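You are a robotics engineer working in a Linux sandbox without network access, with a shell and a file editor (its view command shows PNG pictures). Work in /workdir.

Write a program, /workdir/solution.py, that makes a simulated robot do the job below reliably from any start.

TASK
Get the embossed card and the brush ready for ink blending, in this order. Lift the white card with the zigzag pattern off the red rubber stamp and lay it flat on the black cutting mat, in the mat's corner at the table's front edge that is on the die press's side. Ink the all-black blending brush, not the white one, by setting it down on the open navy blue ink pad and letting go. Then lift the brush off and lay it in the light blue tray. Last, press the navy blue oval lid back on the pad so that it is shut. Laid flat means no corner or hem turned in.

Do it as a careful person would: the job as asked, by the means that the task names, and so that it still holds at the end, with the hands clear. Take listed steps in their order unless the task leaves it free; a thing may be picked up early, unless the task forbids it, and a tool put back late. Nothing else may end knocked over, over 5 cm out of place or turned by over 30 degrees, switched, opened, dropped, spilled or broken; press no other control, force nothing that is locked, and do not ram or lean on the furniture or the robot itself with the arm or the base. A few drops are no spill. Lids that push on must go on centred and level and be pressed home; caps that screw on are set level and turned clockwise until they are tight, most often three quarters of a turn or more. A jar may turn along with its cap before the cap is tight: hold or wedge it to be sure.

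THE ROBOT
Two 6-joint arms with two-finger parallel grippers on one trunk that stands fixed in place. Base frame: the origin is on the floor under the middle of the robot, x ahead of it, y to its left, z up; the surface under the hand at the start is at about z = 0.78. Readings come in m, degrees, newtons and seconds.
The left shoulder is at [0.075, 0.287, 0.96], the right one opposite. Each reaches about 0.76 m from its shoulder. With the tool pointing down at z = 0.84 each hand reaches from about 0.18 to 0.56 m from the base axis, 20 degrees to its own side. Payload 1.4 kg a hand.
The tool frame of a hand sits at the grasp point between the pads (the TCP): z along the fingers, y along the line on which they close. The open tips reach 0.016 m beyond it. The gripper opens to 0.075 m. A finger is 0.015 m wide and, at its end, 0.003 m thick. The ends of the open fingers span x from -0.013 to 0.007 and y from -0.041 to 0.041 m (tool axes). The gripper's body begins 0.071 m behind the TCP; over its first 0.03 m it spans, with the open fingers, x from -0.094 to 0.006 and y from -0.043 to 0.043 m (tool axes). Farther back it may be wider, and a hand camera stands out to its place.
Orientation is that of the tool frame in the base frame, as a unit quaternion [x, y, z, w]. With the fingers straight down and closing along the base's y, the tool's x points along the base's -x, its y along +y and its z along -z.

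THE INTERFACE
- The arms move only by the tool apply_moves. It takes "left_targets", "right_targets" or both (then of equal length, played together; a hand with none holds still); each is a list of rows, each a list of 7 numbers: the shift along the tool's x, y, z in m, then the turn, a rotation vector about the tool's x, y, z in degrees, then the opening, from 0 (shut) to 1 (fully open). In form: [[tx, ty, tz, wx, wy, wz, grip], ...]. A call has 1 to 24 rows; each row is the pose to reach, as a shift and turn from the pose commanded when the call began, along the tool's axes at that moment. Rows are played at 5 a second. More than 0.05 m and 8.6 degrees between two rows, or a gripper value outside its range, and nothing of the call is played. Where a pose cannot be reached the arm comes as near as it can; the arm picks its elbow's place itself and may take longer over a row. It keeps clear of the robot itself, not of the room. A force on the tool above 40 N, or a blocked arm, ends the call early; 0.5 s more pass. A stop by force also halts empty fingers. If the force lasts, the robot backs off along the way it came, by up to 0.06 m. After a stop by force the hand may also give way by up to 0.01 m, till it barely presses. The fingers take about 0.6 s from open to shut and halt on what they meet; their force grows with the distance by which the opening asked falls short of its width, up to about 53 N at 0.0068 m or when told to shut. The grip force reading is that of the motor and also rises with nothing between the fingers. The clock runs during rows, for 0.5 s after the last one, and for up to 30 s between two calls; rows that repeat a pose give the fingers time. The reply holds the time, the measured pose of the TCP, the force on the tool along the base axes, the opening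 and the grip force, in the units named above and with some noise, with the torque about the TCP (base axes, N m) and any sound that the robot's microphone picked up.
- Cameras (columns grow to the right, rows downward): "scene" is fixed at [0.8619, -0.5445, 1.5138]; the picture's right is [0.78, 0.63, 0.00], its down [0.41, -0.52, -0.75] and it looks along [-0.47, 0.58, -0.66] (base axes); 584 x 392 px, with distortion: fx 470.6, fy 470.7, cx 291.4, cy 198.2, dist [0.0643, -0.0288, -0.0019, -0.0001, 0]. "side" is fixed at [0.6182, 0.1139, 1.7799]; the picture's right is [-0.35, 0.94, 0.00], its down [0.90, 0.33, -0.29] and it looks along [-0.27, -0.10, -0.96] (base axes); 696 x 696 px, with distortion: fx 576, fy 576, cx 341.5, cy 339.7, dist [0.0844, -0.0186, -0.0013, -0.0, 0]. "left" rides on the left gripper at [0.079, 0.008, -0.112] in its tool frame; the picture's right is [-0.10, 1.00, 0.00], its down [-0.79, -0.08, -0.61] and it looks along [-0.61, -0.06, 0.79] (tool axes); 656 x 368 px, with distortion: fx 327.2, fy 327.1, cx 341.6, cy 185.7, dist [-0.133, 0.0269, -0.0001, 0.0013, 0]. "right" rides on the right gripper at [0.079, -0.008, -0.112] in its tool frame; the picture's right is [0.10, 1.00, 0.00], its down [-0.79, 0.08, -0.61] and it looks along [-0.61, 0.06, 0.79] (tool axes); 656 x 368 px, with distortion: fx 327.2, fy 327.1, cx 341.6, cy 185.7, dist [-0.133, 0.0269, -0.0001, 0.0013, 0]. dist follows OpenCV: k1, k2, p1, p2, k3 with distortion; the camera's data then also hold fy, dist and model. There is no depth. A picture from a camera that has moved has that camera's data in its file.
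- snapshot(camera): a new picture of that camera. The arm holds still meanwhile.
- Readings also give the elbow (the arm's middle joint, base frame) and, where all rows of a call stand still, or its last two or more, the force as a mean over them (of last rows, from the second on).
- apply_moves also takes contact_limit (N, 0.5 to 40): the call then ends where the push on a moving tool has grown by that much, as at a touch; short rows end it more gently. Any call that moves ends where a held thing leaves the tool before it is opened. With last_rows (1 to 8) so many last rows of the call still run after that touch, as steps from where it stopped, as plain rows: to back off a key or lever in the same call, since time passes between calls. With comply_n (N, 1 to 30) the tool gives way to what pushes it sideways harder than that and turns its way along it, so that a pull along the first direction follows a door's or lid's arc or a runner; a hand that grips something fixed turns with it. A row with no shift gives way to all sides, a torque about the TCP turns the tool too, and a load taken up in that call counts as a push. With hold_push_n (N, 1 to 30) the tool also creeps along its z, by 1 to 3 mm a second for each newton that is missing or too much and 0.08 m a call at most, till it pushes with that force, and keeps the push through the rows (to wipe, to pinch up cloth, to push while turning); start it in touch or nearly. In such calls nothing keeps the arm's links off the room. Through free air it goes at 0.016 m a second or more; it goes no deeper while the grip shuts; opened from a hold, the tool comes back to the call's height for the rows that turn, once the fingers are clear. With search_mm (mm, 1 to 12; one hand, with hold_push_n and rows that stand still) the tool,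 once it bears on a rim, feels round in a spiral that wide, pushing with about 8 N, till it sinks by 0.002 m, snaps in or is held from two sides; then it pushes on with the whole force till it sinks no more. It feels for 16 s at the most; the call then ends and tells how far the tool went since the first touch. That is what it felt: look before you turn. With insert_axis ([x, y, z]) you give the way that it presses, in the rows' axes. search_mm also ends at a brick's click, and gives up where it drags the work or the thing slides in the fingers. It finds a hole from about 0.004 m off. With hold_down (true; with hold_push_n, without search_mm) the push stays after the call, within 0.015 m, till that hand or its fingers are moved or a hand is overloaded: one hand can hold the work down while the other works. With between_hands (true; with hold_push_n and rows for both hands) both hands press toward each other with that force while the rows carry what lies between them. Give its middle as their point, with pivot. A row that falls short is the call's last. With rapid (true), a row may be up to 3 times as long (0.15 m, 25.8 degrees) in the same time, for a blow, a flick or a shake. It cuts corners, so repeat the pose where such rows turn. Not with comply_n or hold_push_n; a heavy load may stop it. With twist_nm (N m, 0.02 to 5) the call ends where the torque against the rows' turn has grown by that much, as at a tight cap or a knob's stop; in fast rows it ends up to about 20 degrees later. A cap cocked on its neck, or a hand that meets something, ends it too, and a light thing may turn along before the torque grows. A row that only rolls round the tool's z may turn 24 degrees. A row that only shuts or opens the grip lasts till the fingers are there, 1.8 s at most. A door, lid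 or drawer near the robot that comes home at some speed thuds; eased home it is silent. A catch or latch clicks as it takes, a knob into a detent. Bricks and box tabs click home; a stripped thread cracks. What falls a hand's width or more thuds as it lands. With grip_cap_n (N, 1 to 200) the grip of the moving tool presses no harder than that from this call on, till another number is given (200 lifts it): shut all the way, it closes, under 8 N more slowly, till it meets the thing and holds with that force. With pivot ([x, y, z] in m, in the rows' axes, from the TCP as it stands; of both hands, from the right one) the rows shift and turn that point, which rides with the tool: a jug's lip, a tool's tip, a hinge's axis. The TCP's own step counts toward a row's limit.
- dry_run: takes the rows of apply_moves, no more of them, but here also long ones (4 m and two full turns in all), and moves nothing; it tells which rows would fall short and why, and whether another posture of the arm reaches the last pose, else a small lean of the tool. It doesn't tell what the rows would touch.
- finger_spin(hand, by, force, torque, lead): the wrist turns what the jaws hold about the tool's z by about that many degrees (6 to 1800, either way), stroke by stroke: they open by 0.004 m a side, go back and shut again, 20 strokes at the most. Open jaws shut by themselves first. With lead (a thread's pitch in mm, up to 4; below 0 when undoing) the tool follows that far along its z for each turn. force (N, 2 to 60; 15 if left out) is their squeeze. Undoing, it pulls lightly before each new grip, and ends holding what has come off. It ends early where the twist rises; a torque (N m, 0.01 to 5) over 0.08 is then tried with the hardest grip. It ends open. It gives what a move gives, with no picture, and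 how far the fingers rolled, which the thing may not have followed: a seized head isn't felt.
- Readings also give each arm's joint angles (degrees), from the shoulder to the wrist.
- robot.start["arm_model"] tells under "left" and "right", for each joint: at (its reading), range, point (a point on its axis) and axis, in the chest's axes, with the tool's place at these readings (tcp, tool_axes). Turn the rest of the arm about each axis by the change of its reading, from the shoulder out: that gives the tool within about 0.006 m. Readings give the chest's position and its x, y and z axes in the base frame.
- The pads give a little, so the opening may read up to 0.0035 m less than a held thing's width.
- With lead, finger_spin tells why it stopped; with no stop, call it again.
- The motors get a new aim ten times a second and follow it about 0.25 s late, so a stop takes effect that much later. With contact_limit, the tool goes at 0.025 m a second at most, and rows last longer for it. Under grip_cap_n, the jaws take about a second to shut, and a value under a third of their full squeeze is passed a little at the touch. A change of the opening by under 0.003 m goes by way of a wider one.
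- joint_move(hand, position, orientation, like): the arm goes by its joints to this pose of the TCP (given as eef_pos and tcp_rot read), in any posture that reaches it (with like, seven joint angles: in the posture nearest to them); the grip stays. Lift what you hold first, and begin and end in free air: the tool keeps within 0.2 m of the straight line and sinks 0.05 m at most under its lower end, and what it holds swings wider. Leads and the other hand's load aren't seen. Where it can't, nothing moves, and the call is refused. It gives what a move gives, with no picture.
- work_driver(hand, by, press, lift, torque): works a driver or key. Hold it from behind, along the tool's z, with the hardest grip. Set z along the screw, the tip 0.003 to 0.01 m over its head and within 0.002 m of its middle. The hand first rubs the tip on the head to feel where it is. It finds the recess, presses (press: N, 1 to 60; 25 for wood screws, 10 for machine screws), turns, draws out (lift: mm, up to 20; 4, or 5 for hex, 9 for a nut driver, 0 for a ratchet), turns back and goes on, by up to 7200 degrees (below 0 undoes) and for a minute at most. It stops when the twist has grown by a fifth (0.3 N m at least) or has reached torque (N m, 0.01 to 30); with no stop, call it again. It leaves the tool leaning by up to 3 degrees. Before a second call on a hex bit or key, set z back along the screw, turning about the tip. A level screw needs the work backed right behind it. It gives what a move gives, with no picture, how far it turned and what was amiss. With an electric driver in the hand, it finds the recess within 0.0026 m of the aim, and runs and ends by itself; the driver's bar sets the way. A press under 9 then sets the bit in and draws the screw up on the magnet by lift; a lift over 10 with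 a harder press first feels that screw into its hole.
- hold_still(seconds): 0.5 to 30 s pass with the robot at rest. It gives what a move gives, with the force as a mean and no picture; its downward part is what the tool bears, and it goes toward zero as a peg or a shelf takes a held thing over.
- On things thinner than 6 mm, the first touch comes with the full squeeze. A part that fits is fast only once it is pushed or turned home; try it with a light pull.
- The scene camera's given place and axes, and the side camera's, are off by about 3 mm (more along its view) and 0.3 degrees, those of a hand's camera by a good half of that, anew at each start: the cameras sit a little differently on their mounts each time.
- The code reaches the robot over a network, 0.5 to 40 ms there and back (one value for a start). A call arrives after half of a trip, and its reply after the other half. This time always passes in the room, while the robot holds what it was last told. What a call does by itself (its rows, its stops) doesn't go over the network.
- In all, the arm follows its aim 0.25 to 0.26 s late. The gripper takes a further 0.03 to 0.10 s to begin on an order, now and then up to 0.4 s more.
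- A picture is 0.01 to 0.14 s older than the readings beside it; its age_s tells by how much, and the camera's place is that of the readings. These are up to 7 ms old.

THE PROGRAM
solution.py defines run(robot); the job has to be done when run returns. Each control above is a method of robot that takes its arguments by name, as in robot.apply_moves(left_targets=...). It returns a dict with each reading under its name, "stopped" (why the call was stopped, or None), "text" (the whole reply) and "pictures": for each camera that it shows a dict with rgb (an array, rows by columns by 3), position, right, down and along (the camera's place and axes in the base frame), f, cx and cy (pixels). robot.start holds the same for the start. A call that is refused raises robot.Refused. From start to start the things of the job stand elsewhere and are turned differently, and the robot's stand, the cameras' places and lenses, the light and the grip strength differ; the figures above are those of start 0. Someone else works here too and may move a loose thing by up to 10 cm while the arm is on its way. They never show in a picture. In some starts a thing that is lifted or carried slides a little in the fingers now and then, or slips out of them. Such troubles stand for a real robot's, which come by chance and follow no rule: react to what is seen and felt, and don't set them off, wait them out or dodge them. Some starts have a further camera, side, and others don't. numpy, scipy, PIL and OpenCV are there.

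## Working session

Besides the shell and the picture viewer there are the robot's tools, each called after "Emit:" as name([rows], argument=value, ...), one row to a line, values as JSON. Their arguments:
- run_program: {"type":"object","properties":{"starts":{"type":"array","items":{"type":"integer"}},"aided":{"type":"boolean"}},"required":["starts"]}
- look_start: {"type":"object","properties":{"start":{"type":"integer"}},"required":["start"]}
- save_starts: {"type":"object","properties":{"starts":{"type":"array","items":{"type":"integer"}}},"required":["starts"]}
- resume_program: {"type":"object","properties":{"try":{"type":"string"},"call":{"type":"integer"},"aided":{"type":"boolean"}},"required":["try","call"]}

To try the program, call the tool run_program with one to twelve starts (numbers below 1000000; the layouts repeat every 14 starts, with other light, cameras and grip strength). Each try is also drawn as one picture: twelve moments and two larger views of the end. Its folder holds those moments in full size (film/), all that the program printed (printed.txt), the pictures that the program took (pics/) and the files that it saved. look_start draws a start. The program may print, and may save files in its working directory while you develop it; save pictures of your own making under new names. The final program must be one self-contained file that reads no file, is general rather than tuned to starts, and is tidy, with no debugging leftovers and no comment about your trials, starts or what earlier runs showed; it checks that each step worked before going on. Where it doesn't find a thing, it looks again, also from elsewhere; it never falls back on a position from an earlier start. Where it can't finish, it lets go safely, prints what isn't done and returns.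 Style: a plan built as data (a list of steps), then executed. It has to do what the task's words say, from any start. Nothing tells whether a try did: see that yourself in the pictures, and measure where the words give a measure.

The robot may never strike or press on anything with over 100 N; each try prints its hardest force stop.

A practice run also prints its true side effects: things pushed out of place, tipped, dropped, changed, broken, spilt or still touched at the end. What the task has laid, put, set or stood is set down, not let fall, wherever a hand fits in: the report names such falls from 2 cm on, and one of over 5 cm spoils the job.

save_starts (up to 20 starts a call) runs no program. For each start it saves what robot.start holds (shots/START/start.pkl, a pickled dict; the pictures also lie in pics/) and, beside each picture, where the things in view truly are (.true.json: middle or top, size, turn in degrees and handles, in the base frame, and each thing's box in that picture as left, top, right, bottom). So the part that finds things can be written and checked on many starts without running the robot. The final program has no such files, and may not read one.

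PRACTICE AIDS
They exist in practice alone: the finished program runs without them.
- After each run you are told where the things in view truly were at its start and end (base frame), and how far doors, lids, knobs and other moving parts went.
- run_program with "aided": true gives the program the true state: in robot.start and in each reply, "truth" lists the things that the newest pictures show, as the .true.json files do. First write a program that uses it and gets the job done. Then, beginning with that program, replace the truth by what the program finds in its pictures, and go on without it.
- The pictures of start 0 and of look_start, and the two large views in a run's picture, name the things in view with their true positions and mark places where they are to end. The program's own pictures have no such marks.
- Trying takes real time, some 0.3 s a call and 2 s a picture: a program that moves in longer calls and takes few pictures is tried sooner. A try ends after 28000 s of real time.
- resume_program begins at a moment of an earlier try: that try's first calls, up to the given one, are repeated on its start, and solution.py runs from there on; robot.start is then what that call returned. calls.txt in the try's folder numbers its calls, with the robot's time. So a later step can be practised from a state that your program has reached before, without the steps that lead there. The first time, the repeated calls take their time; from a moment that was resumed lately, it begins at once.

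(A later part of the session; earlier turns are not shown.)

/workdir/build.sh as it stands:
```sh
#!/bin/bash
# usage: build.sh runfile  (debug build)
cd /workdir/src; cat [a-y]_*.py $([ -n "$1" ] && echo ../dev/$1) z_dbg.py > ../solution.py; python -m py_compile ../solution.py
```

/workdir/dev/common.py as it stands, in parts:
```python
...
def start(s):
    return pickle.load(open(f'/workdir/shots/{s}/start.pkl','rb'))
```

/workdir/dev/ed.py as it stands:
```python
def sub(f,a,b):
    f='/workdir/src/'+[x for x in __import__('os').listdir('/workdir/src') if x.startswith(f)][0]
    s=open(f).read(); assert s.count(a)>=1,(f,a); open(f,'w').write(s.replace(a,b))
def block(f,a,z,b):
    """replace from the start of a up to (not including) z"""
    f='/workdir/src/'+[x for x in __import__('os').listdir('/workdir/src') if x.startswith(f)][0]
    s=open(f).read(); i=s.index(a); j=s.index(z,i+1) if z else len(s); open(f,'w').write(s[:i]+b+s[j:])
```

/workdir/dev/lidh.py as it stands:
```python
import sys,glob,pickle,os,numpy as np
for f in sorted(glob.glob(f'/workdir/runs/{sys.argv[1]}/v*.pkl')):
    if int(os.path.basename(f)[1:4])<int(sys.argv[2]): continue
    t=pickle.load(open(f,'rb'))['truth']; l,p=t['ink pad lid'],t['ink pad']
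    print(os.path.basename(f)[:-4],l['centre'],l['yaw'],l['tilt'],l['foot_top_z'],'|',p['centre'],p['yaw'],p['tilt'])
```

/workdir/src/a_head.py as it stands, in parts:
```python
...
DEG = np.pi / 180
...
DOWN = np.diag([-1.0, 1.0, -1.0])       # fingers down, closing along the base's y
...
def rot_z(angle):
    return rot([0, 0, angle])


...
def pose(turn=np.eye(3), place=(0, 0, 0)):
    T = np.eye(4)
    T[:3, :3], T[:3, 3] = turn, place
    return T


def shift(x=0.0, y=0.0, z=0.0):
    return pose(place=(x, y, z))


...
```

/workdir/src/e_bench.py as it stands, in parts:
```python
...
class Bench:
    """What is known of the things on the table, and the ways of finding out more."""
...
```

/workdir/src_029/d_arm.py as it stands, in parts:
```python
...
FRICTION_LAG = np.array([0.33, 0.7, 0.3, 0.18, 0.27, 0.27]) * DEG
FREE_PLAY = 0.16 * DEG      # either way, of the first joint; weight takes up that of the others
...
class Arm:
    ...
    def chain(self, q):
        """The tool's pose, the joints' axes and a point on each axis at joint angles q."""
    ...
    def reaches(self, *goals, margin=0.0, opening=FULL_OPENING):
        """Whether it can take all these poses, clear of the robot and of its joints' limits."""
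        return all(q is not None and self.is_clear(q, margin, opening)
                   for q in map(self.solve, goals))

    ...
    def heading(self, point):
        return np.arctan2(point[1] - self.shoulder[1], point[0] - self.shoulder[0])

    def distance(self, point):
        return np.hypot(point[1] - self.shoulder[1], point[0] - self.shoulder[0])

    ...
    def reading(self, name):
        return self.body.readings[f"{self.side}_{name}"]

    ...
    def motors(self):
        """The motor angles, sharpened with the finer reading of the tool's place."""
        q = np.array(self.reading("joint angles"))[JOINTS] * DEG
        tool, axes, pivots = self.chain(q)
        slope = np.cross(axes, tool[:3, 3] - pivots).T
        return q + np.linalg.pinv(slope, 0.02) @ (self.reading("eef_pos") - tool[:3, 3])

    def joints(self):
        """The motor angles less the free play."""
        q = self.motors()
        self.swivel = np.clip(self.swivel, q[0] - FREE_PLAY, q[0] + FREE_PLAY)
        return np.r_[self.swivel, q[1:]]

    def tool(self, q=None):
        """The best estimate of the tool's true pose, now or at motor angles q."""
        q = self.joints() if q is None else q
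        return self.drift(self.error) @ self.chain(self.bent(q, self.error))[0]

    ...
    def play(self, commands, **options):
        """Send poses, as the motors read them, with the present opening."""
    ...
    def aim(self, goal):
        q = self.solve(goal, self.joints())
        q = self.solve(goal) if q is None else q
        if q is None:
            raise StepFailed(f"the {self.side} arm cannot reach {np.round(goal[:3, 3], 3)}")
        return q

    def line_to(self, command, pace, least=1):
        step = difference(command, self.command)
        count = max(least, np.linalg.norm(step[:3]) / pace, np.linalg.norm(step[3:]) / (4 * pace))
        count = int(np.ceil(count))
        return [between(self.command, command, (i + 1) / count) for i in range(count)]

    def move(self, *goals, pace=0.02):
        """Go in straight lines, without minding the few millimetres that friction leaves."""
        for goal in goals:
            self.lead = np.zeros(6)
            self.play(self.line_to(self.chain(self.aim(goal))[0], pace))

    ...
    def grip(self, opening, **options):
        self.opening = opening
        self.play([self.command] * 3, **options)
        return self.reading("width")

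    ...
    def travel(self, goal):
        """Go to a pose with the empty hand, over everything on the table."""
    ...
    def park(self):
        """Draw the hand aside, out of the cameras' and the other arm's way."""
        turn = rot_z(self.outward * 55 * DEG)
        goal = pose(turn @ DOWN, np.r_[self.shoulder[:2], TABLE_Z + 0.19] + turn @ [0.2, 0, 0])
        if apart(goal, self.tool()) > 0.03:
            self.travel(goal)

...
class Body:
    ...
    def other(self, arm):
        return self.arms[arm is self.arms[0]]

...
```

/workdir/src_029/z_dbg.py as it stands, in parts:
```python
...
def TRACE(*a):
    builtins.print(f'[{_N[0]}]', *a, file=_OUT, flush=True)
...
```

```bash
cd /workdir; grep -E 'released|pressed|width|heard|STEP' runs/031_start46/out.txt | cut -c1-170 | head -20; awk '/released/{p=1} p' runs/031_start46/out.txt | head -24 | cut -c1-150; cd dev; python lidh.py 031_start46 0 | head -24
```

```text
[3] STEP press the lid on the ink pad 358.8
[23] width 0.0672
[61] released at [ 0.382 -0.064  0.792] -14 ERR [-0.4  6.2  3.4] -0.4 tilt 11/11 at [ 0.381 -0.063  0.782] 164 ERR [4.9 9.8 1.6] -1.2 tilt 0/0
[62] pressed at [ 0.382 -0.064  0.792] -14 ERR [-0.4  6.2  3.4] -0.4 tilt 11/11 at [ 0.381 -0.063  0.782] 164 ERR [4.9 9.8 1.6] -1.2 tilt 0/0
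[62] STEP press the lid on the ink pad 419.3
[81] width 0.067
[119] released at [ 0.378 -0.066  0.791] -16 ERR [-0.2  7.1  3.3] 0.1 tilt 3/2 at [ 0.375 -0.067  0.782] 165 ERR [-3.3  5.1  1.9] 2.8 tilt 0/0
[120] pressed at [ 0.378 -0.066  0.791] -16 ERR [-0.2  7.1  3.3] 0.1 tilt 3/2 at [ 0.375 -0.067  0.782] 165 ERR [-3.3  5.1  1.9] 2.8 tilt 0/0
[120] STEP press the lid on the ink pad 474.0
[140] width 0.0672
[177] released at [ 0.379 -0.065  0.792] -18 ERR [0.  6.9 2.6] 0.1 tilt 6/6 at [ 0.375 -0.068  0.782] 162 ERR [-1.   6.3  1.6] 0.4 tilt 0/0
[178] pressed at [ 0.379 -0.065  0.792] -18 ERR [0.  6.9 2.6] 0.1 tilt 6/6 at [ 0.375 -0.068  0.782] 162 ERR [-1.   6.3  1.6] 0.4 tilt 0/0
[178] STEP press the lid on the ink pad 526.7
[197] width 0.0672
[235] released at [ 0.378 -0.066  0.792] -17 ERR [-0.4  6.6  2.4] -0.3 tilt 9/10 at [ 0.374 -0.069  0.781] 163 ERR [-0.7  7.5  1.1] 0.1 tilt 0/0
[236] pressed at [ 0.378 -0.066  0.792] -17 ERR [-0.4  6.6  2.4] -0.3 tilt 9/10 at [ 0.374 -0.069  0.781] 163 ERR [-0.7  7.5  1.1] 0.1 tilt 0/0
[236] STEP press the lid on the ink pad 580.9
[256] width 0.0672
[293] released at [ 0.376 -0.068  0.792] -17 ERR [-0.3  7.4  2.9] 0.0 tilt 2/2 at [ 0.374 -0.07   0.781] 163 ERR [-1.3  6.4  1.4] 0.3 tilt 0/0
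[294] pressed at [ 0.376 -0.068  0.792] -17 ERR [-0.3  7.4  2.9] 0.0 tilt 2/2 at [ 0.374 -0.07   0.781] 163 ERR [-1.3  6.4  1.4] 0.3 tilt 0/0
[61] released at [ 0.382 -0.064  0.792] -14 ERR [-0.4  6.2  3.4] -0.4 tilt 11/11 at [ 0.381 -0.063  0.782] 164 ERR [4.9 9.8 1.6] -1.2 tilt 0/0
[62] look right [ 0.3529 -0.0542  0.8974]
[62] pressed at [ 0.382 -0.064  0.792] -14 ERR [-0.4  6.2  3.4] -0.4 tilt 11/11 at [ 0.381 -0.063  0.782] 164 ERR [4.9 9.8 1.6] -1.2 tilt 0/0
[62] FAILED the lid did not snap home
[62] STEP press the lid on the ink pad 419.3
[62] grasp right 0.3 6.0 True [ 0.  0. -1.] -1.0
[64] look right [ 0.3722 -0.0436  0.9039]
[64]    fit lid 0 0.75 1.0 at [ 0.382 -0.065  0.786] -15 ERR [-1.4  4.  -2.5] -0.7 tilt 0/11
[68]   settle 1 [ 0.3832 -0.0616  0.831 ] [-1.1 -0.1  0.8] [-0.9 -1.8 -5. ] [0.0, 0.3, 0.8]
[69] look right [ 0.3843 -0.0615  0.8301]
[69]    fit lid 0 0.85 1.0 at [ 0.38  -0.064  0.789] -17 ERR [-2.5  5.4  0. ] -3.3 tilt 0/11
[74]   settle 4 [ 0.3836 -0.0614  0.824 ] [1.  0.6 2.5] [-2.1 -0.2 -1.9] [2.4, 2.1, -0.2]
[76]   settle 1 [ 0.3836 -0.0614  0.817 ] [-3.9 -2.  -2.3] [-3.6 -1.7 -7.6] [1.9, 1.0, 1.2]
[80]   settle 3 [ 0.3836 -0.0614  0.811 ] [1.4 0.8 1.2] [-0.3 -0.3  0.3] [-0.5, -0.7, -1.2]
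[81] width 0.067
[82]   settle 0 [ 0.3836 -0.0614  0.823 ] [-2.7 -1.7 -4.4] [-1.7 -1.1 -4.4] [-5.7, -4.0, -2.1]
[84]   settle 1 [ 0.3805 -0.0638  0.835 ] [-1.2 -0.5 -0.4] [-1.7 -0.9 -5.5] [6.0, 3.0, -0.8]
[87] look right [0.4069 0.0141 0.8462]
[87] in hand 0.96 at [0.407 0.014 0.825] -16 ERR [0.  6.9 4.2] -0.1 tilt 1/2 change [-0.1 -0.5  2.   0.6  0.  -0. ]
[87]    fit ink pad 0 0.92 1.0 at [ 0.375 -0.067  0.782] 165 ERR [-1.3  6.1  1.9] -0.2 tilt 0/0
[91]   settle 1 [ 0.3747 -0.0666  0.8218] [ 0.1 -0.9  0.2] [-1.3 -1.5 -6.5] [-1.7, -0.5, 1.9]
[92] look right [ 0.3746 -0.0657  0.8216]
[92] in hand 0.95 at [ 0.375 -0.066  0.801] -15 ERR [-0.3  7.1  2.7] -0.1 tilt 1/1 change [ 0.1 -0.  -0.  -0.   0.1 -0. ]
[92]    fit ink pad 0 0.0 0.0 at [ 0.375 -0.067  0.78 ] 165 ERR [-1.3  6.1  0. ] -0.2 tilt 0/0
v003_right [0.384, -0.067, 0.794] 163.0 7 [0.782, 0.806] | [0.381, -0.069, 0.787] -17.0 0
v006_right [0.384, -0.067, 0.794] 163.0 7 [0.782, 0.806] | [0.381, -0.069, 0.787] -17.0 0
v011_right [0.384, -0.067, 0.794] 163.0 7 [0.782, 0.806] | [0.381, -0.069, 0.787] -17.0 0
v029_right [0.362, -0.139, 0.825] 163.0 1 [0.818, 0.832] | [0.38, -0.071, 0.787] -16.0 0
v034_right [0.381, -0.07, 0.802] 164.0 1 [0.795, 0.809] | [0.38, -0.071, 0.787] -16.0 0
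v045_right [0.383, -0.068, 0.8] 164.0 1 [0.793, 0.807] | [0.378, -0.071, 0.787] -17.0 0
v060_right [0.383, -0.069, 0.795] 166.0 11 [0.779, 0.812] | [0.376, -0.073, 0.787] -15.0 0
v061_right [0.383, -0.069, 0.795] 166.0 11 [0.779, 0.812] | [0.376, -0.073, 0.787] -15.0 0
v062_right [0.383, -0.069, 0.795] 166.0 11 [0.779, 0.812] | [0.376, -0.073, 0.787] -15.0 0
v064_right [0.383, -0.069, 0.795] 166.0 11 [0.779, 0.812] | [0.376, -0.073, 0.787] -15.0 0
v069_right [0.383, -0.069, 0.795] 166.0 11 [0.779, 0.812] | [0.376, -0.073, 0.787] -15.0 0
v087_right [0.407, 0.007, 0.827] 164.0 2 [0.82, 0.835] | [0.376, -0.073, 0.787] -15.0 0
v092_right [0.375, -0.073, 0.804] 165.0 1 [0.797, 0.811] | [0.376, -0.073, 0.787] -15.0 0
v103_right [0.378, -0.073, 0.796] 165.0 1 [0.789, 0.803] | [0.376, -0.073, 0.787] -15.0 0
v118_right [0.378, -0.073, 0.794] 164.0 2 [0.787, 0.802] | [0.378, -0.072, 0.787] -18.0 0
v119_right [0.378, -0.073, 0.794] 164.0 2 [0.787, 0.802] | [0.378, -0.072, 0.787] -18.0 0
v120_right [0.378, -0.073, 0.794] 164.0 2 [0.787, 0.802] | [0.378, -0.072, 0.787] -18.0 0
v122_right [0.378, -0.073, 0.794] 164.0 2 [0.787, 0.802] | [0.378, -0.072, 0.787] -18.0 0
v128_right [0.378, -0.073, 0.794] 164.0 2 [0.787, 0.802] | [0.378, -0.072, 0.787] -18.0 0
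v146_right [0.4, 0.005, 0.83] 164.0 3 [0.821, 0.839] | [0.376, -0.074, 0.787] -18.0 0
v151_right [0.376, -0.074, 0.804] 162.0 1 [0.797, 0.811] | [0.376, -0.074, 0.787] -18.0 0
v162_right [0.379, -0.073, 0.797] 163.0 2 [0.789, 0.804] | [0.376, -0.074, 0.787] -18.0 0
v176_right [0.379, -0.072, 0.795] 162.0 6 [0.784, 0.805] | [0.376, -0.074, 0.787] -18.0 0
v177_right [0.379, -0.072, 0.795] 162.0 6 [0.784, 0.805] | [0.376, -0.074, 0.787] -18.0 0
```

```bash
cd /workdir; grep -B7 '\] set at' runs/031_start46/out.txt | grep 'settle\|set at' | cut -c1-170
```

```text
[33]   settle 1 [ 0.3806 -0.0627  0.8161] [0.7 0.3 1.5] [-2.  -0.9 -5.3] [-1.9, -1.4, 0.4]
[42]   settle 7 [ 0.3806 -0.0627  0.8111] [-1.5 -2.  -2.3] [-9.2 -9.2 -9.2] [4.0, 2.1, 4.4]
[44]   settle 1 [ 0.3806 -0.0627  0.8051] [-1.4 -1.9 -6.3] [-1.2 -2.7 -9.2] [-1.8, -0.8, 4.2]
[45] set at [ 0.381 -0.063  0.79 ] -16 ERR [-2.1  4.8 -4.4] -0.2 tilt 0/1 at [ 0.381 -0.063  0.782] 164 ERR [2.9 7.8 1.6] 0.8 tilt 0/0
[91]   settle 1 [ 0.3747 -0.0666  0.8218] [ 0.1 -0.9  0.2] [-1.3 -1.5 -6.5] [-1.7, -0.5, 1.9]
[100]   settle 7 [ 0.3747 -0.0666  0.8168] [-0.4  0.4 -1.9] [-2.9 -0.4  0.4] [-2.3, -0.7, -1.0]
[102]   settle 1 [ 0.3747 -0.0666  0.8108] [-3.1 -0.8 -3.1] [-4.1 -0.9 -8.3] [1.1, 0.4, 2.6]
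[103] set at [ 0.375 -0.067  0.79 ] -15 ERR [-3.3  6.1 -0.1] -0.2 tilt 0/1 at [ 0.375 -0.067  0.782] 165 ERR [-1.3  6.1  1.9] -0.2 tilt 0/0
[150]   settle 1 [ 0.3747 -0.0675  0.8178] [-0.6 -0.  -0. ] [-1.7 -1.8 -4.7] [-1.1, -0.4, 1.7]
[159]   settle 7 [ 0.3747 -0.0675  0.8127] [1.4 0.9 0. ] [-2.1  1.3  2.3] [-1.0, -2.3, -1.3]
[161]   settle 1 [ 0.3747 -0.0675  0.8067] [-3.3 -1.9 -3.7] [-3.6 -1.9 -7.5] [0.4, 1.4, 2.1]
[162] set at [ 0.375 -0.068  0.79 ] -18 ERR [-4.   5.3 -1.4] -0.6 tilt 0/2 at [ 0.375 -0.068  0.782] 162 ERR [-1.   6.3  1.6] 0.4 tilt 0/0
[208]   settle 2 [ 0.3731 -0.0676  0.8161] [0.2 0.1 1.7] [-2.4 -2.8 -5. ] [-2.6, -1.1, 0.2]
[217]   settle 7 [ 0.3731 -0.0676  0.8111] [2.7 1.6 1. ] [-3.7 -0.9  2.2] [0.2, 0.3, -1.6]
[219]   settle 1 [ 0.3731 -0.0676  0.8051] [-4.3 -2.5 -3.1] [-5.  -2.8 -8.4] [0.0, 0.2, 3.2]
[220] set at [ 0.374 -0.069  0.789] -17 ERR [-4.7  4.5 -0.9] 0.1 tilt 0/1 at [ 0.374 -0.069  0.781] 163 ERR [-0.7  7.5  1.1] 0.1 tilt 0/0
[266]   settle 1 [ 0.3731 -0.0691  0.8162] [-0.2 -1.1  0.5] [-1.6 -1.6 -5.3] [-1.4, 0.0, 0.5]
[275]   settle 7 [ 0.3731 -0.0691  0.8111] [2.4 1.8 1.7] [-1.5 -1.2  1.8] [-2.3, -0.6, -1.9]
[277]   settle 1 [ 0.3731 -0.0691  0.8051] [-2.8 -1.1 -3.5] [-3.6 -1.2 -8.7] [-1.7, -2.1, 2.2]
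[278] set at [ 0.374 -0.07   0.789] -17 ERR [-3.3  5.4 -1.6] 0.3 tilt 0/2 at [ 0.374 -0.07   0.781] 163 ERR [-1.3  6.4  1.4] 0.3 tilt 0/0
[324]   settle 2 [ 0.3754 -0.0686  0.8201] [ 0.3 -0.2  1.1] [-1.3 -2.1 -4.9] [-2.2, -0.5, 1.1]
[331]   settle 5 [ 0.3754 -0.0686  0.8151] [ 0.4  0.1 -0.2] [-1.4 -1.6 -1.4] [-3.0, -0.9, 0.4]
[333]   settle 1 [ 0.3754 -0.0686  0.8091] [-4.8 -2.5 -3. ] [-6.1 -2.8 -8.6] [3.4, 2.1, 2.2]
[334] set at [ 0.375 -0.069  0.79 ] -16 ERR [-5.6  4.  -0.1] -0.3 tilt 0/1 at [ 0.375 -0.069  0.782] 164 ERR [-1.6  6.   1.9] 0.7 tilt 0/0
[381]   settle 1 [ 0.3734 -0.0702  0.8157] [-0.3  0.1  1.4] [-1.8 -2.2 -4.7] [0.6, 0.3, 1.8]
[390]   settle 7 [ 0.3734 -0.0702  0.8106] [-0.3 -0.4 -1.4] [-2.   0.   0.3] [-1.1, -2.1, -0.7]
[392]   settle 1 [ 0.3734 -0.0702  0.8046] [-2.4 -1.8 -3.1] [-2.8 -2.2 -8.5] [-0.2, 0.3, 4.7]
[393] set at [ 0.374 -0.071  0.789] -16 ERR [-3.2  5.3 -1.5] 0.0 tilt 0/2 at [ 0.374 -0.071  0.781] 164 ERR [-1.2  6.3  1.5] 0.0 tilt 0/0
[439]   settle 2 [ 0.3734 -0.0699  0.816 ] [ 0.1 -0.7  0. ] [-1.6 -2.2 -4.4] [-0.1, 1.0, 0.6]
[448]   settle 7 [ 0.3735 -0.0699  0.811 ] [ 0.4  0.3 -0.4] [-1.3 -0.1  2.4] [-3.5, -2.4, -0.3]
[450]   settle 1 [ 0.3735 -0.0699  0.805 ] [-3.1 -2.1 -3.3] [-3.9 -2.5 -8.3] [4.7, 2.1, 2.2]
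[451] set at [ 0.373 -0.07   0.79 ] -16 ERR [-4.2  4.9 -0.5] 0.0 tilt 0/1 at [ 0.373 -0.07   0.782] 164 ERR [-1.2  6.9  1.5] 0.0 tilt 0/0
```

```bash
cd /workdir/dev; cat > e16.py <<'EOF'
from ed import *
block('d_', '    def settle(', '    def grip(', '''    def creep(self, goals, within):
        """Go from pose to pose, each joint led by its friction, trimming away each miss as it shows.

        Yields the miss at every pose.
        """
        way = np.clip((self.aim(goals[-1]) - self.joints()) / (0.4 * DEG), -1, 1)
        self.lead = way * FRICTION_LAG + (1 - np.abs(way)) * self.lead
        end, trim = goals[-1][:3, 3], np.zeros(3)
        most, sweep = 0.002 + 0.018 * self.distance(end), np.cross(self.axes[0], end - self.shoulder)
        for goal in goals:
            command = shift(*trim) @ self.chain(self.aim(goal) + self.lead)[0]
            self.play(self.line_to(command, 0.005, least=2))
            miss = (goal - self.tool())[:3, 3]
            TRACE('  creep', goal[:3, 3].round(4), (miss * 1000).round(1), (trim * 1000).round(1), self.reading('contact_force'))
            yield miss
            way = np.clip(miss @ sweep / np.linalg.norm(sweep) / within, -1, 1) ** 3
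            slack = way * FREE_PLAY - abs(way) * (self.motors()[0] - self.swivel)
            trim = np.clip(trim + (miss + slack * sweep) * [0.65, 0.65, 1.0], -most, most)

    def settle(self, goal, within=0.0007, tries=8):
        """Creep onto a pose. Gives what is still lacking."""
        for miss in self.creep([goal] * tries, within):
            if np.hypot(*miss[:2]) < within and abs(miss[2]) < 1.4 * within:
                break
        return miss

''')
EOF
python e16.py; cat > x_desc.py <<'EOF'
def run(robot):
    global TRACE
    bench = Bench(robot); rng = np.random.default_rng(int(robot.start['left_eef_pos'][0]*1e4)); T_ = TRACE; TRACE = lambda *a: None
    for arm in bench.body.arms:
        bench.body.other(arm).park()
        for k in range(8):
            while True:
                g = pose(rot_z(rng.uniform(-2.5, 2.5)) @ DOWN, [rng.uniform(0.25, 0.43), arm.outward * rng.uniform(-0.02, 0.4), 0.86])
                if arm.reaches(g, shift(z=0.03) @ g, margin=6 * DEG): break
            if k == 6:
                c = arm.command; arm.play([shift(0.002, 0.002, 0.004) @ c]); arm.command = c
            arm.travel(shift(z=0.03) @ g)
            a = rng.uniform(0, 6.3); side = shift(0.03 * np.cos(a), 0.03 * np.sin(a), 0.028) @ g
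            out = []
            for method in 'ABC':
                arm.move(side, shift(z=0.028) @ g)
                arm.settle(shift(z=0.011) @ g, 0.0012, tries=4)
                if method == 'A':
                    arm.settle(shift(z=0.005) @ g, 0.0006); m = [arm.settle(g, 0.0012, tries=1)]
                elif method == 'B':
                    m = list(arm.creep([shift(z=z) @ g for z in np.linspace(0.009, 0, 7)], 0.0006))
                else:
                    m = list(arm.creep([shift(z=z) @ g for z in np.linspace(0.010, 0, 11)], 0.0006))
                out.append(method + ' ' + ' '.join(f'{np.hypot(*x[:2])*1000:.1f}' for x in m) + f' z{m[-1][2]*1000:.1f}')
            T_('D', arm.side[0], k, round(arm.distance(g[:3, 3]), 2), ' | '.join(out))


EOF
cd ..; ./build.sh x_desc.py
```

```text
(no output)
```

Emit:
run_program(starts=[46,36], aided=true)

```text
start 46: the program ran to its end; ended at 715 s after 669 calls; force stops 0; side effects: none; picture: runs/032_start46/film.png
truly, at the start (base frame, m): zigzag card middle [0.742, 0.069, 0.789], its own corners [[0.654, 0.069, 0.789], [0.72, -0.016, 0.788], [0.831, 0.07, 0.789], [0.764, 0.155, 0.789]], 100% lying open; near left corner of the cutting mat top [0.555, 0.105, 0.782], turned -90.0 degrees; blending brush middle [0.377, 0.118, 0.792], turned -15.0 degrees; ink pad middle [0.379, -0.069, 0.787], turned -16.0 degrees; powder tray top [0.302, -0.375, 0.783], turned 159.0 degrees; ink pad lid middle [0.26, -0.1, 0.786], turned -90.0 degrees; heat tool switch middle [0.517, -0.178, 0.838], slid to 0.0 (shut 0.0, open 0.01); powder tray middle [0.302, -0.375, 0.791], turned 159.0 degrees; heat tool middle [0.546, -0.122, 0.808], turned 62.0 degrees; heat tool stand middle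 [0.543, -0.129, 0.793], turned to -0.0 degrees (shut 0.0, open 80.0); clear press plate middle [0.485, 0.318, 0.781], turned -88.0 degrees
truly, at the end (base frame, m): zigzag card middle [0.742, 0.069, 0.789], its own corners [[0.654, 0.069, 0.789], [0.72, -0.016, 0.788], [0.831, 0.07, 0.789], [0.764, 0.155, 0.789]], 100% lying open; near left corner of the cutting mat top [0.555, 0.105, 0.782], turned -90.0 degrees; blending brush middle [0.377, 0.118, 0.792], turned -15.0 degrees; ink pad middle [0.379, -0.069, 0.787], turned -16.0 degrees; powder tray top [0.302, -0.375, 0.783], turned 159.0 degrees; powder tray middle [0.302, -0.375, 0.791], turned 159.0 degrees; heat tool switch middle [0.517, -0.178, 0.838], slid to 0.0 (shut 0.0, open 0.01); heatproof tile middle [0.508, -0.505, 0.783], turned -90.0 degrees; ink pad lid middle [0.26, -0.1, 0.786], turned -90.0 degrees; heat tool stand middle [0.543, -0.129, 0.793], turned to -0.0 degrees (shut 0.0, open 80.0); heat tool middle [0.546, -0.122, 0.808], turned 62.0 degrees; opal powder jar middle [0.675, -0.218, 0.799], turned -152.0 degrees; blending brush middle [0.629, -0.548, 0.792], turned -94.0 degrees; heat tool cord middle [0.495, -0.691, 0.785]; clear press plate middle [0.485, 0.318, 0.781], turned -88.0 degrees; graph paper middle [0.702, -0.128, 0.783], its own corners [[0.63, 0.024, 0.783], [0.574, -0.237, 0.783], [0.774, -0.28, 0.783], [0.83, -0.019, 0.783]], 100% lying open
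truly, parts that move: heat tool switch slides from 0 (shut) to 10 (open) mm: 0 at the start, 0 to 0 on the way, 0 at the end; heat tool stand turns from 0 (shut) to 80 (open) degrees: -0 at the start, -0 to -0 on the way, -0 at the end; press bed slides from 0 (shut) to 270 (open) mm: 0 at the start, 0 to 0 on the way, 0 at the end; die press crank turns from 0 (shut) to 1432 (open) degrees: 0 at the start, 0 to 0 on the way, 0 at the end; press roller turns from 0 (shut) to 360 (open) degrees: 0 at the start, 0 to 0 on the way, 0 at the end

start 36: the program ran to its end; ended at 674 s after 652 calls; force stops 0; side effects: none; picture: runs/032_start36/film.png
truly, at the start (base frame, m): zigzag card middle [0.792, 0.319, 0.789], its own corners [[0.704, 0.319, 0.789], [0.77, 0.234, 0.788], [0.881, 0.32, 0.789], [0.814, 0.405, 0.789]], 100% lying open; near left corner of the cutting mat top [0.605, 0.355, 0.782], turned -90.0 degrees; blending brush middle [0.421, 0.429, 0.792], turned -178.0 degrees; ink pad middle [0.457, 0.223, 0.787], turned -87.0 degrees; powder tray top [0.348, -0.106, 0.783], turned 60.0 degrees; heatproof tile middle [0.558, -0.255, 0.783], turned -90.0 degrees; powder tray middle [0.348, -0.106, 0.791], turned 60.0 degrees; heat tool cord middle [0.546, -0.441, 0.785]; ink pad lid middle [0.31, 0.15, 0.786], turned -90.0 degrees; blending brush middle [0.679, -0.298, 0.792], turned -94.0 degrees; card offcut middle [0.725, -0.45, 0.78], its own corners [[0.686, -0.42, 0.78], [0.677, -0.442, 0.78], [0.764, -0.48, 0.78], [0.773, -0.458, 0.78]], 100% lying open; heat tool switch middle [0.567, 0.072, 0.838], slid to 0.0 (shut 0.0, open 0.01); heat tool middle [0.596, 0.128, 0.808], turned 62.0 degrees; heat tool stand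 middle [0.593, 0.121, 0.793], turned to -0.0 degrees (shut 0.0, open 80.0); clear press plate middle [0.535, 0.568, 0.781], turned -88.0 degrees
truly, at the end (base frame, m): zigzag card middle [0.792, 0.319, 0.789], its own corners [[0.704, 0.319, 0.789], [0.77, 0.234, 0.788], [0.881, 0.32, 0.789], [0.814, 0.405, 0.789]], 100% lying open; near left corner of the cutting mat top [0.605, 0.355, 0.782], turned -90.0 degrees; blending brush middle [0.421, 0.429, 0.792], turned -178.0 degrees; ink pad middle [0.457, 0.223, 0.787], turned -87.0 degrees; powder tray top [0.348, -0.106, 0.783], turned 60.0 degrees; heatproof tile middle [0.558, -0.255, 0.783], turned -90.0 degrees; powder tray middle [0.348, -0.106, 0.791], turned 60.0 degrees; heat tool cord middle [0.546, -0.441, 0.785]; blending brush middle [0.679, -0.298, 0.792], turned -94.0 degrees; ink pad lid middle [0.31, 0.15, 0.786], turned -90.0 degrees; card offcut middle [0.725, -0.45, 0.78], its own corners [[0.686, -0.42, 0.78], [0.677, -0.442, 0.78], [0.764, -0.48, 0.78], [0.773, -0.458, 0.78]], 100% lying open; clear press plate middle [0.535, 0.568, 0.781], turned -88.0 degrees
truly, parts that move: heat tool switch slides from 0 (shut) to 10 (open) mm: 0 at the start, 0 to 0 on the way, 0 at the end; heat tool stand turns from 0 (shut) to 80 (open) degrees: -0 at the start, -0 to -0 on the way, -0 at the end
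```

```bash
cd /workdir; cat runs/032_start*/out.txt | cut -c1-170
```

```text
[38] D l 0 0.24 A 1.3 z-1.0 | B 0.2 1.2 1.2 0.5 0.1 1.0 0.4 z0.3 | C 1.7 2.7 2.3 0.6 0.6 2.1 3.7 1.1 0.9 0.9 1.0 z-1.0
[73] D l 1 0.44 A 1.4 z1.4 | B 0.4 1.8 1.9 0.2 2.2 0.3 0.5 z0.7 | C 1.3 1.7 0.4 1.1 0.7 0.9 0.6 0.5 0.4 2.9 0.6 z2.9
[119] D l 2 0.39 A 0.1 z-1.3 | B 1.1 1.2 1.2 1.6 1.6 1.1 1.4 z-1.4 | C 0.8 1.4 1.4 1.4 1.1 1.3 0.6 0.5 0.5 1.4 1.9 z0.1
[159] D l 3 0.34 A 1.4 z0.5 | B 1.5 2.0 2.2 1.5 0.2 0.9 2.8 z-1.5 | C 0.9 1.0 0.6 0.2 0.3 0.2 0.8 1.0 0.9 0.7 0.3 z-1.4
[202] D l 4 0.29 A 0.8 z-2.3 | B 0.9 0.1 0.7 0.4 0.4 0.3 0.4 z-0.5 | C 0.4 0.6 2.5 1.6 1.1 0.3 1.3 1.5 0.4 0.6 0.2 z-0.4
[241] D l 5 0.34 A 0.9 z-0.9 | B 1.0 2.6 1.3 0.7 0.5 0.4 0.9 z0.2 | C 1.2 1.3 0.9 0.6 0.5 1.4 1.1 0.4 0.4 0.3 0.5 z-0.1
[282] D l 6 0.38 A 0.7 z-4.4 | B 1.9 0.9 0.3 1.5 1.9 1.4 1.5 z0.9 | C 1.0 0.9 0.9 0.6 0.5 0.4 0.5 0.3 0.7 0.1 0.1 z-0.1
[322] D l 7 0.34 A 1.8 z-3.4 | B 0.8 1.2 0.9 0.6 1.2 1.0 0.5 z0.0 | C 2.7 2.8 2.0 1.3 0.3 2.1 2.9 0.4 1.4 1.7 0.6 z-0.5
[363] D r 0 0.34 A 1.0 z0.7 | B 1.1 1.2 0.4 0.2 0.4 0.6 0.5 z-1.3 | C 1.1 1.2 1.3 1.2 1.2 1.5 1.4 0.5 2.0 2.1 0.6 z0.3
[405] D r 1 0.35 A 0.6 z-0.7 | B 1.9 1.9 1.9 1.2 1.1 2.0 1.8 z-1.2 | C 1.1 1.4 1.8 0.7 0.3 0.3 0.5 0.5 0.8 1.6 1.2 z0.4
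[447] D r 2 0.37 A 1.4 z1.6 | B 1.6 1.6 2.3 1.2 1.8 0.4 0.3 z-1.3 | C 1.4 1.4 1.0 0.9 0.7 0.9 0.6 0.5 1.8 1.4 0.8 z-0.2
[486] D r 3 0.28 A 0.5 z0.1 | B 1.2 1.1 0.7 0.6 0.7 0.7 0.3 z0.3 | C 0.6 0.6 0.7 0.7 0.3 0.8 0.9 0.4 0.6 0.6 0.5 z0.0
[530] D r 4 0.31 A 0.5 z1.1 | B 0.9 1.0 1.1 1.0 0.8 1.0 0.5 z0.8 | C 1.2 1.5 1.3 0.1 0.2 0.3 1.7 0.8 0.2 0.8 0.7 z-0.7
[566] D r 5 0.36 A 0.4 z0.1 | B 0.8 1.3 1.6 1.4 1.5 1.2 1.0 z-0.4 | C 0.8 0.8 0.9 1.0 1.0 1.3 0.4 0.3 0.3 1.8 2.8 z-1.4
[608] D r 6 0.36 A 2.3 z-4.0 | B 0.9 0.6 0.9 0.7 1.5 1.7 1.4 z1.5 | C 1.1 0.7 0.7 0.6 1.9 0.6 0.6 1.0 0.9 0.6 1.5 z0.7
[652] D r 7 0.29 A 2.0 z-2.2 | B 0.8 1.7 1.4 0.9 0.5 0.6 0.9 z-0.3 | C 1.1 1.0 0.4 0.5 2.0 0.9 0.9 0.3 0.2 0.1 0.3 z-0.8
[42] D l 0 0.21 A 1.3 z-0.3 | B 0.6 0.5 1.1 0.3 0.4 0.2 0.7 z0.3 | C 2.0 2.0 1.3 1.3 1.0 0.1 0.6 1.9 1.6 0.6 0.7 z0.6
[83] D l 1 0.32 A 0.8 z0.7 | B 1.6 1.6 2.1 0.8 0.4 0.4 2.1 z-1.4 | C 1.2 1.3 1.2 1.5 1.7 0.9 0.8 0.5 0.5 0.5 1.3 z-0.8
[128] D l 2 0.37 A 1.9 z0.7 | B 1.7 1.9 2.3 2.1 1.7 0.2 0.9 z0.1 | C 2.2 2.0 0.7 0.6 1.2 1.0 0.7 0.5 0.4 0.1 0.3 z-0.2
[170] D l 3 0.34 A 1.5 z0.9 | B 1.5 0.6 0.5 0.5 0.7 1.0 1.5 z0.7 | C 1.4 1.4 1.5 1.5 1.3 1.4 1.4 0.3 0.7 2.6 1.7 z-0.2
[215] D l 4 0.29 A 1.6 z1.0 | B 1.1 0.8 1.6 1.5 0.5 0.4 1.2 z0.0 | C 2.4 2.7 0.6 0.7 0.6 0.9 1.5 0.6 0.6 0.4 0.4 z-0.6
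[252] D l 5 0.41 A 0.4 z-1.0 | B 1.8 2.1 2.3 0.3 0.3 0.3 2.6 z-2.0 | C 1.6 1.8 1.1 0.1 0.4 0.9 1.1 0.4 0.5 0.1 0.6 z0.1
[298] D l 6 0.31 A 1.1 z-2.8 | B 1.2 0.8 0.4 0.4 0.5 1.1 1.0 z-0.3 | C 1.0 0.9 0.9 0.7 1.2 0.9 1.5 1.7 1.4 0.5 0.5 z-0.2
[334] D l 7 0.37 A 0.2 z-3.7 | B 1.1 0.6 1.2 0.5 1.3 1.3 1.8 z0.8 | C 2.2 2.1 1.5 0.4 0.1 0.5 2.0 2.1 0.8 0.3 2.2 z1.2
[377] D r 0 0.26 A 0.3 z1.0 | B 1.6 1.7 1.7 1.3 1.2 0.4 2.0 z0.0 | C 0.6 0.7 0.7 0.5 0.4 0.8 0.3 0.3 0.4 0.5 0.5 z0.2
[425] D r 1 0.3 A 0.6 z1.3 | B 1.7 2.0 2.1 1.6 1.5 0.7 0.7 z-0.4 | C 0.7 0.8 0.8 0.8 0.5 0.3 0.2 0.3 1.1 0.8 0.8 z0.3
[468] D r 2 0.27 A 1.0 z0.7 | B 0.8 0.7 0.5 0.3 0.4 0.3 0.5 z1.2 | C 0.7 1.3 0.5 0.3 1.3 0.3 1.3 1.4 1.2 0.7 0.4 z-0.0
[507] D r 3 0.3 A 0.2 z1.2 | B 0.1 0.5 0.2 0.7 0.2 0.3 0.4 z-0.2 | C 0.7 0.8 0.8 0.3 0.4 0.4 0.4 0.3 0.2 0.5 0.7 z1.4
[551] D r 4 0.35 A 0.9 z1.3 | B 0.8 1.6 1.8 2.2 1.3 0.7 0.3 z-0.1 | C 0.5 1.6 1.9 1.7 0.7 0.4 0.3 1.6 1.6 1.0 0.8 z-0.2
[589] D r 5 0.24 A 1.2 z0.0 | B 0.9 0.9 0.5 0.6 0.3 0.6 0.5 z0.5 | C 0.7 1.0 1.0 1.0 0.4 0.4 1.2 0.3 0.4 0.3 0.3 z-0.5
[630] D r 6 0.35 A 0.5 z-4.3 | B 1.0 0.9 0.6 0.4 0.3 1.9 1.1 z-0.3 | C 1.5 1.3 1.1 0.9 0.3 0.2 1.0 1.8 1.1 0.4 0.5 z-0.3
[669] D r 7 0.3 A 0.4 z-3.3 | B 0.5 0.7 0.8 1.3 1.6 1.8 1.3 z0.6 | C 0.8 0.8 1.0 0.8 0.5 0.3 0.5 0.5 0.3 0.6 0.7 z0.0
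```

```bash
cd /workdir/dev; cat > x_desc.py <<'EOF'
def run(robot):
    global TRACE
    bench = Bench(robot); rng = np.random.default_rng(int(robot.start['left_eef_pos'][0]*1e4)); T_ = TRACE; TRACE = lambda *a: None
    for arm in bench.body.arms:
        bench.body.other(arm).park()
        for k in range(8):
            while True:
                g = pose(rot_z(rng.uniform(-2.5, 2.5)) @ DOWN, [rng.uniform(0.25, 0.43), arm.outward * rng.uniform(-0.02, 0.4), 0.86])
                if arm.reaches(g, shift(z=0.03) @ g, margin=6 * DEG): break
            if k == 6:
                c = arm.command; arm.play([shift(0.002, 0.002, 0.004) @ c]); arm.command = c
            arm.travel(shift(z=0.03) @ g)
            a = rng.uniform(0, 6.3); side = shift(0.03 * np.cos(a), 0.03 * np.sin(a), 0.028) @ g
            out = []; R = rot_z(arm.heading(g[:3, 3]))
            for pace in (0.006, 0.003):
                arm.move(side, shift(z=0.028) @ g)
                sweep = np.cross(arm.axes[0], g[:3, 3] - arm.shoulder)
                trim = np.zeros(3); m = []
                lead = np.clip((arm.aim(g) - arm.aim(shift(z=0.028) @ g)) / FRICTION_LAG / 2, -1, 1) * FRICTION_LAG
                for z in (0.008, 0.008, 0.008, 0.008, 0):
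                    top = shift(*trim) @ arm.chain(arm.aim(shift(z=0.028) @ g))[0]
                    end = shift(*trim) @ arm.chain(arm.aim(shift(z=z) @ g) + lead)[0]
                    arm.play(arm.line_to(top, 0.01)); arm.play(arm.line_to(end, pace))
                    miss = (shift(z=z) @ g - arm.tool())[:3, 3]; m.append(miss @ R * 1000)
                    way = np.clip(miss @ sweep / np.linalg.norm(sweep) / 0.0006, -1, 1) ** 3
                    slack = way * FREE_PLAY - abs(way) * (arm.motors()[0] - arm.swivel)
                    if len(m) < 4: trim = trim + (miss + slack * sweep) * 0.9
                out.append(' '.join('(%.1f,%.1f,%.1f)' % tuple(x) for x in m))
            T_('D', arm.side[0], k, round(arm.distance(g[:3, 3]), 2), ' | '.join(out))


EOF
cd ..; ./build.sh x_desc.py
```

```text
(no output)
```

Emit:
run_program(starts=[46], aided=true)

```text
start 46: the program ran to its end; ended at 662 s after 443 calls; force stops 0; side effects: none; picture: runs/033_start46/film.png
truly, at the start (base frame, m): zigzag card middle [0.742, 0.069, 0.789], its own corners [[0.654, 0.069, 0.789], [0.72, -0.016, 0.788], [0.831, 0.07, 0.789], [0.764, 0.155, 0.789]], 100% lying open; near left corner of the cutting mat top [0.555, 0.105, 0.782], turned -90.0 degrees; blending brush middle [0.377, 0.118, 0.792], turned -15.0 degrees; ink pad middle [0.379, -0.069, 0.787], turned -16.0 degrees; powder tray top [0.302, -0.375, 0.783], turned 159.0 degrees; ink pad lid middle [0.26, -0.1, 0.786], turned -90.0 degrees; heat tool switch middle [0.517, -0.178, 0.838], slid to 0.0 (shut 0.0, open 0.01); powder tray middle [0.302, -0.375, 0.791], turned 159.0 degrees; heat tool middle [0.546, -0.122, 0.808], turned 62.0 degrees; heat tool stand middle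 [0.543, -0.129, 0.793], turned to -0.0 degrees (shut 0.0, open 80.0); clear press plate middle [0.485, 0.318, 0.781], turned -88.0 degrees
truly, at the end (base frame, m): zigzag card middle [0.742, 0.069, 0.789], its own corners [[0.654, 0.069, 0.789], [0.72, -0.016, 0.788], [0.831, 0.07, 0.789], [0.764, 0.155, 0.789]], 100% lying open; near left corner of the cutting mat top [0.555, 0.105, 0.782], turned -90.0 degrees; blending brush middle [0.377, 0.118, 0.792], turned -15.0 degrees; ink pad middle [0.379, -0.069, 0.787], turned -16.0 degrees; powder tray top [0.302, -0.375, 0.783], turned 159.0 degrees; powder tray middle [0.302, -0.375, 0.791], turned 159.0 degrees; heat tool switch middle [0.517, -0.178, 0.838], slid to 0.0 (shut 0.0, open 0.01); heatproof tile middle [0.508, -0.505, 0.783], turned -90.0 degrees; ink pad lid middle [0.26, -0.1, 0.786], turned -90.0 degrees; heat tool stand middle [0.543, -0.129, 0.793], turned to -0.0 degrees (shut 0.0, open 80.0); heat tool middle [0.546, -0.122, 0.808], turned 62.0 degrees; opal powder jar middle [0.675, -0.218, 0.799], turned -152.0 degrees; blending brush middle [0.629, -0.548, 0.792], turned -94.0 degrees; heat tool cord middle [0.495, -0.691, 0.785]; clear press plate middle [0.485, 0.318, 0.781], turned -88.0 degrees; graph paper middle [0.702, -0.128, 0.783], its own corners [[0.63, 0.024, 0.783], [0.574, -0.237, 0.783], [0.774, -0.28, 0.783], [0.83, -0.019, 0.783]], 100% lying open
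truly, parts that move: heat tool switch slides from 0 (shut) to 10 (open) mm: 0 at the start, 0 to 0 on the way, 0 at the end; heat tool stand turns from 0 (shut) to 80 (open) degrees: -0 at the start, -0 to -0 on the way, -0 at the end; press bed slides from 0 (shut) to 270 (open) mm: 0 at the start, 0 to 0 on the way, 0 at the end; die press crank turns from 0 (shut) to 1432 (open) degrees: 0 at the start, 0 to 0 on the way, 0 at the end; press roller turns from 0 (shut) to 360 (open) degrees: 0 at the start, 0 to 0 on the way, 0 at the end
```

```bash
cd /workdir; cat runs/033_start*/out.txt | sed 's/0\./\./g' | cut -c1-190
```

```text
[27] D l 0 .21 (1.8,1.1,1.6) (-.2,-.3,-1.7) (-.2,-.0,1.1) (-.8,-.2,-.7) (-.2,-.2,-.8) | (3.6,1.0,1.6) (-1.8,.0,-.3) (-.2,.3,-.5) (.3,-.4,.1) (-.0,-.4,-.3)
[54] D l 1 .32 (.2,1.3,-.6) (.2,.8,1.1) (.3,.3,.6) (-.0,.2,.2) (.4,-.7,.0) | (1.6,1.0,.8) (-1.1,.9,.5) (1.0,.1,-1.0) (-.8,-.6,-.2) (-1.1,-.6,.1)
[81] D l 2 .37 (-.5,1.2,.3) (.4,.8,.7) (-.3,.3,-.9) (-.5,.3,-1.4) (1.1,.1,.8) | (1.1,1.4,.8) (-1.4,.2,-1.4) (1.7,.2,2.1) (-2.1,-.0,-1.4) (-.4,-.5,-.3)
[108] D l 3 .34 (1.0,1.0,1.4) (-.3,-.3,-.6) (.6,-.2,.5) (.8,-.5,-.9) (-.5,-.7,-.9) | (1.1,1.3,1.5) (.3,-.0,.7) (-1.0,-.2,-1.9) (.2,-.1,.1) (-.3,-.1,.6)
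[136] D l 4 .29 (-.2,-.7,1.0) (.4,-.6,-1.1) (2.1,-.6,1.4) (-1.6,.2,-.2) (-1.5,.0,-.6) | (.5,-2.1,.4) (-.4,1.1,-.5) (.8,.5,.1) (.2,.1,.4) (-.3,-.2,.2)
[163] D l 5 .41 (.5,1.8,-.7) (.9,-.1,2.5) (-1.1,-.1,-.8) (-1.7,-.0,-1.1) (.5,-.3,.1) | (.6,.5,.0) (-1.0,.6,.3) (1.0,.3,-.3) (-.2,-.3,-.0) (-.1,-.3,.3)
[192] D l 6 .31 (.0,-3.5,-3.0) (-.5,-.5,-.1) (.8,-.4,-.1) (-.2,.5,-.2) (-.2,.6,-.2) | (.1,-4.3,-3.5) (.4,-1.0,.1) (.3,.3,1.4) (-.8,.6,-1.6) (-.1,.6,-1.1)
[219] D l 7 .37 (.1,-4.7,-4.3) (-.3,-.7,-.7) (1.5,.1,1.7) (-.3,.1,-.4) (.0,.2,-.9) | (1.2,-4.9,-2.3) (-.7,-.9,-2.5) (.3,.5,-.3) (.3,.4,.7) (-1.0,.5,1.9)
[248] D r 0 .26 (.5,-.0,1.3) (-.1,.2,.8) (1.8,-.2,.8) (-1.4,.5,-1.5) (-.9,.2,-1.5) | (3.1,-.5,2.6) (-2.8,.3,-.7) (.9,.1,.8) (-.8,.3,-1.7) (-.3,.0,-.3)
[275] D r 1 .3 (.9,-1.9,1.7) (.3,-.6,.9) (-.1,.3,-.2) (-.5,.6,-.3) (-.6,.9,-.4) | (.2,-1.3,2.2) (2.2,.1,2.9) (-.0,.5,-.5) (-1.8,.7,-1.2) (-1.1,.4,-1.7)
[303] D r 2 .27 (1.1,.9,2.5) (-.9,.1,.2) (.1,-.5,-.5) (2.4,.0,2.3) (-.1,-.3,-.6) | (1.0,1.6,1.8) (-.3,-.6,.3) (.3,-.6,2.1) (-.1,1.2,-2.8) (.2,1.6,-1.3)
[330] D r 3 .3 (.1,1.0,2.6) (-.6,-.0,-.2) (1.9,-.1,-.4) (-.6,-.3,.5) (-1.3,-.2,.9) | (1.3,.7,2.5) (-.0,-.4,-.0) (-.7,-.7,.1) (.8,-.2,.1) (.7,-.2,.2)
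[359] D r 4 .35 (1.1,1.3,1.6) (.4,.0,2.0) (-.1,-.1,-2.5) (-.8,-.0,.9) (-.7,.0,.8) | (1.0,.9,1.0) (.2,.5,1.0) (-.1,.4,-.6) (.1,-.1,-.8) (-.1,-.5,1.0)
[388] D r 5 .24 (.1,.7,1.0) (1.1,.0,1.2) (-.2,-.0,-.1) (.3,-.0,-.2) (.8,.1,-.3) | (.9,1.0,1.6) (-.8,.5,.1) (1.6,-.7,.1) (-.2,-.5,.5) (1.1,-.1,1.0)
[416] D r 6 .35 (-1.9,-2.7,-2.6) (1.3,-.3,.3) (.8,-.4,.4) (.7,-.2,1.4) (-2.2,-.1,-.3) | (-.2,-3.4,-1.6) (-.4,-.1,.9) (.8,-.1,-.6) (.2,-.1,.9) (-1.3,.1,-.9)
[443] D r 7 .3 (.2,-3.2,-1.3) (-1.5,-.6,-.8) (-.9,.5,-.4) (.2,.3,-.3) (.6,.1,-.2) | (-1.5,-3.9,-1.9) (-.0,.1,-.3) (1.1,.4,1.3) (-.8,.5,-1.7) (-1.0,.5,-.6)
```

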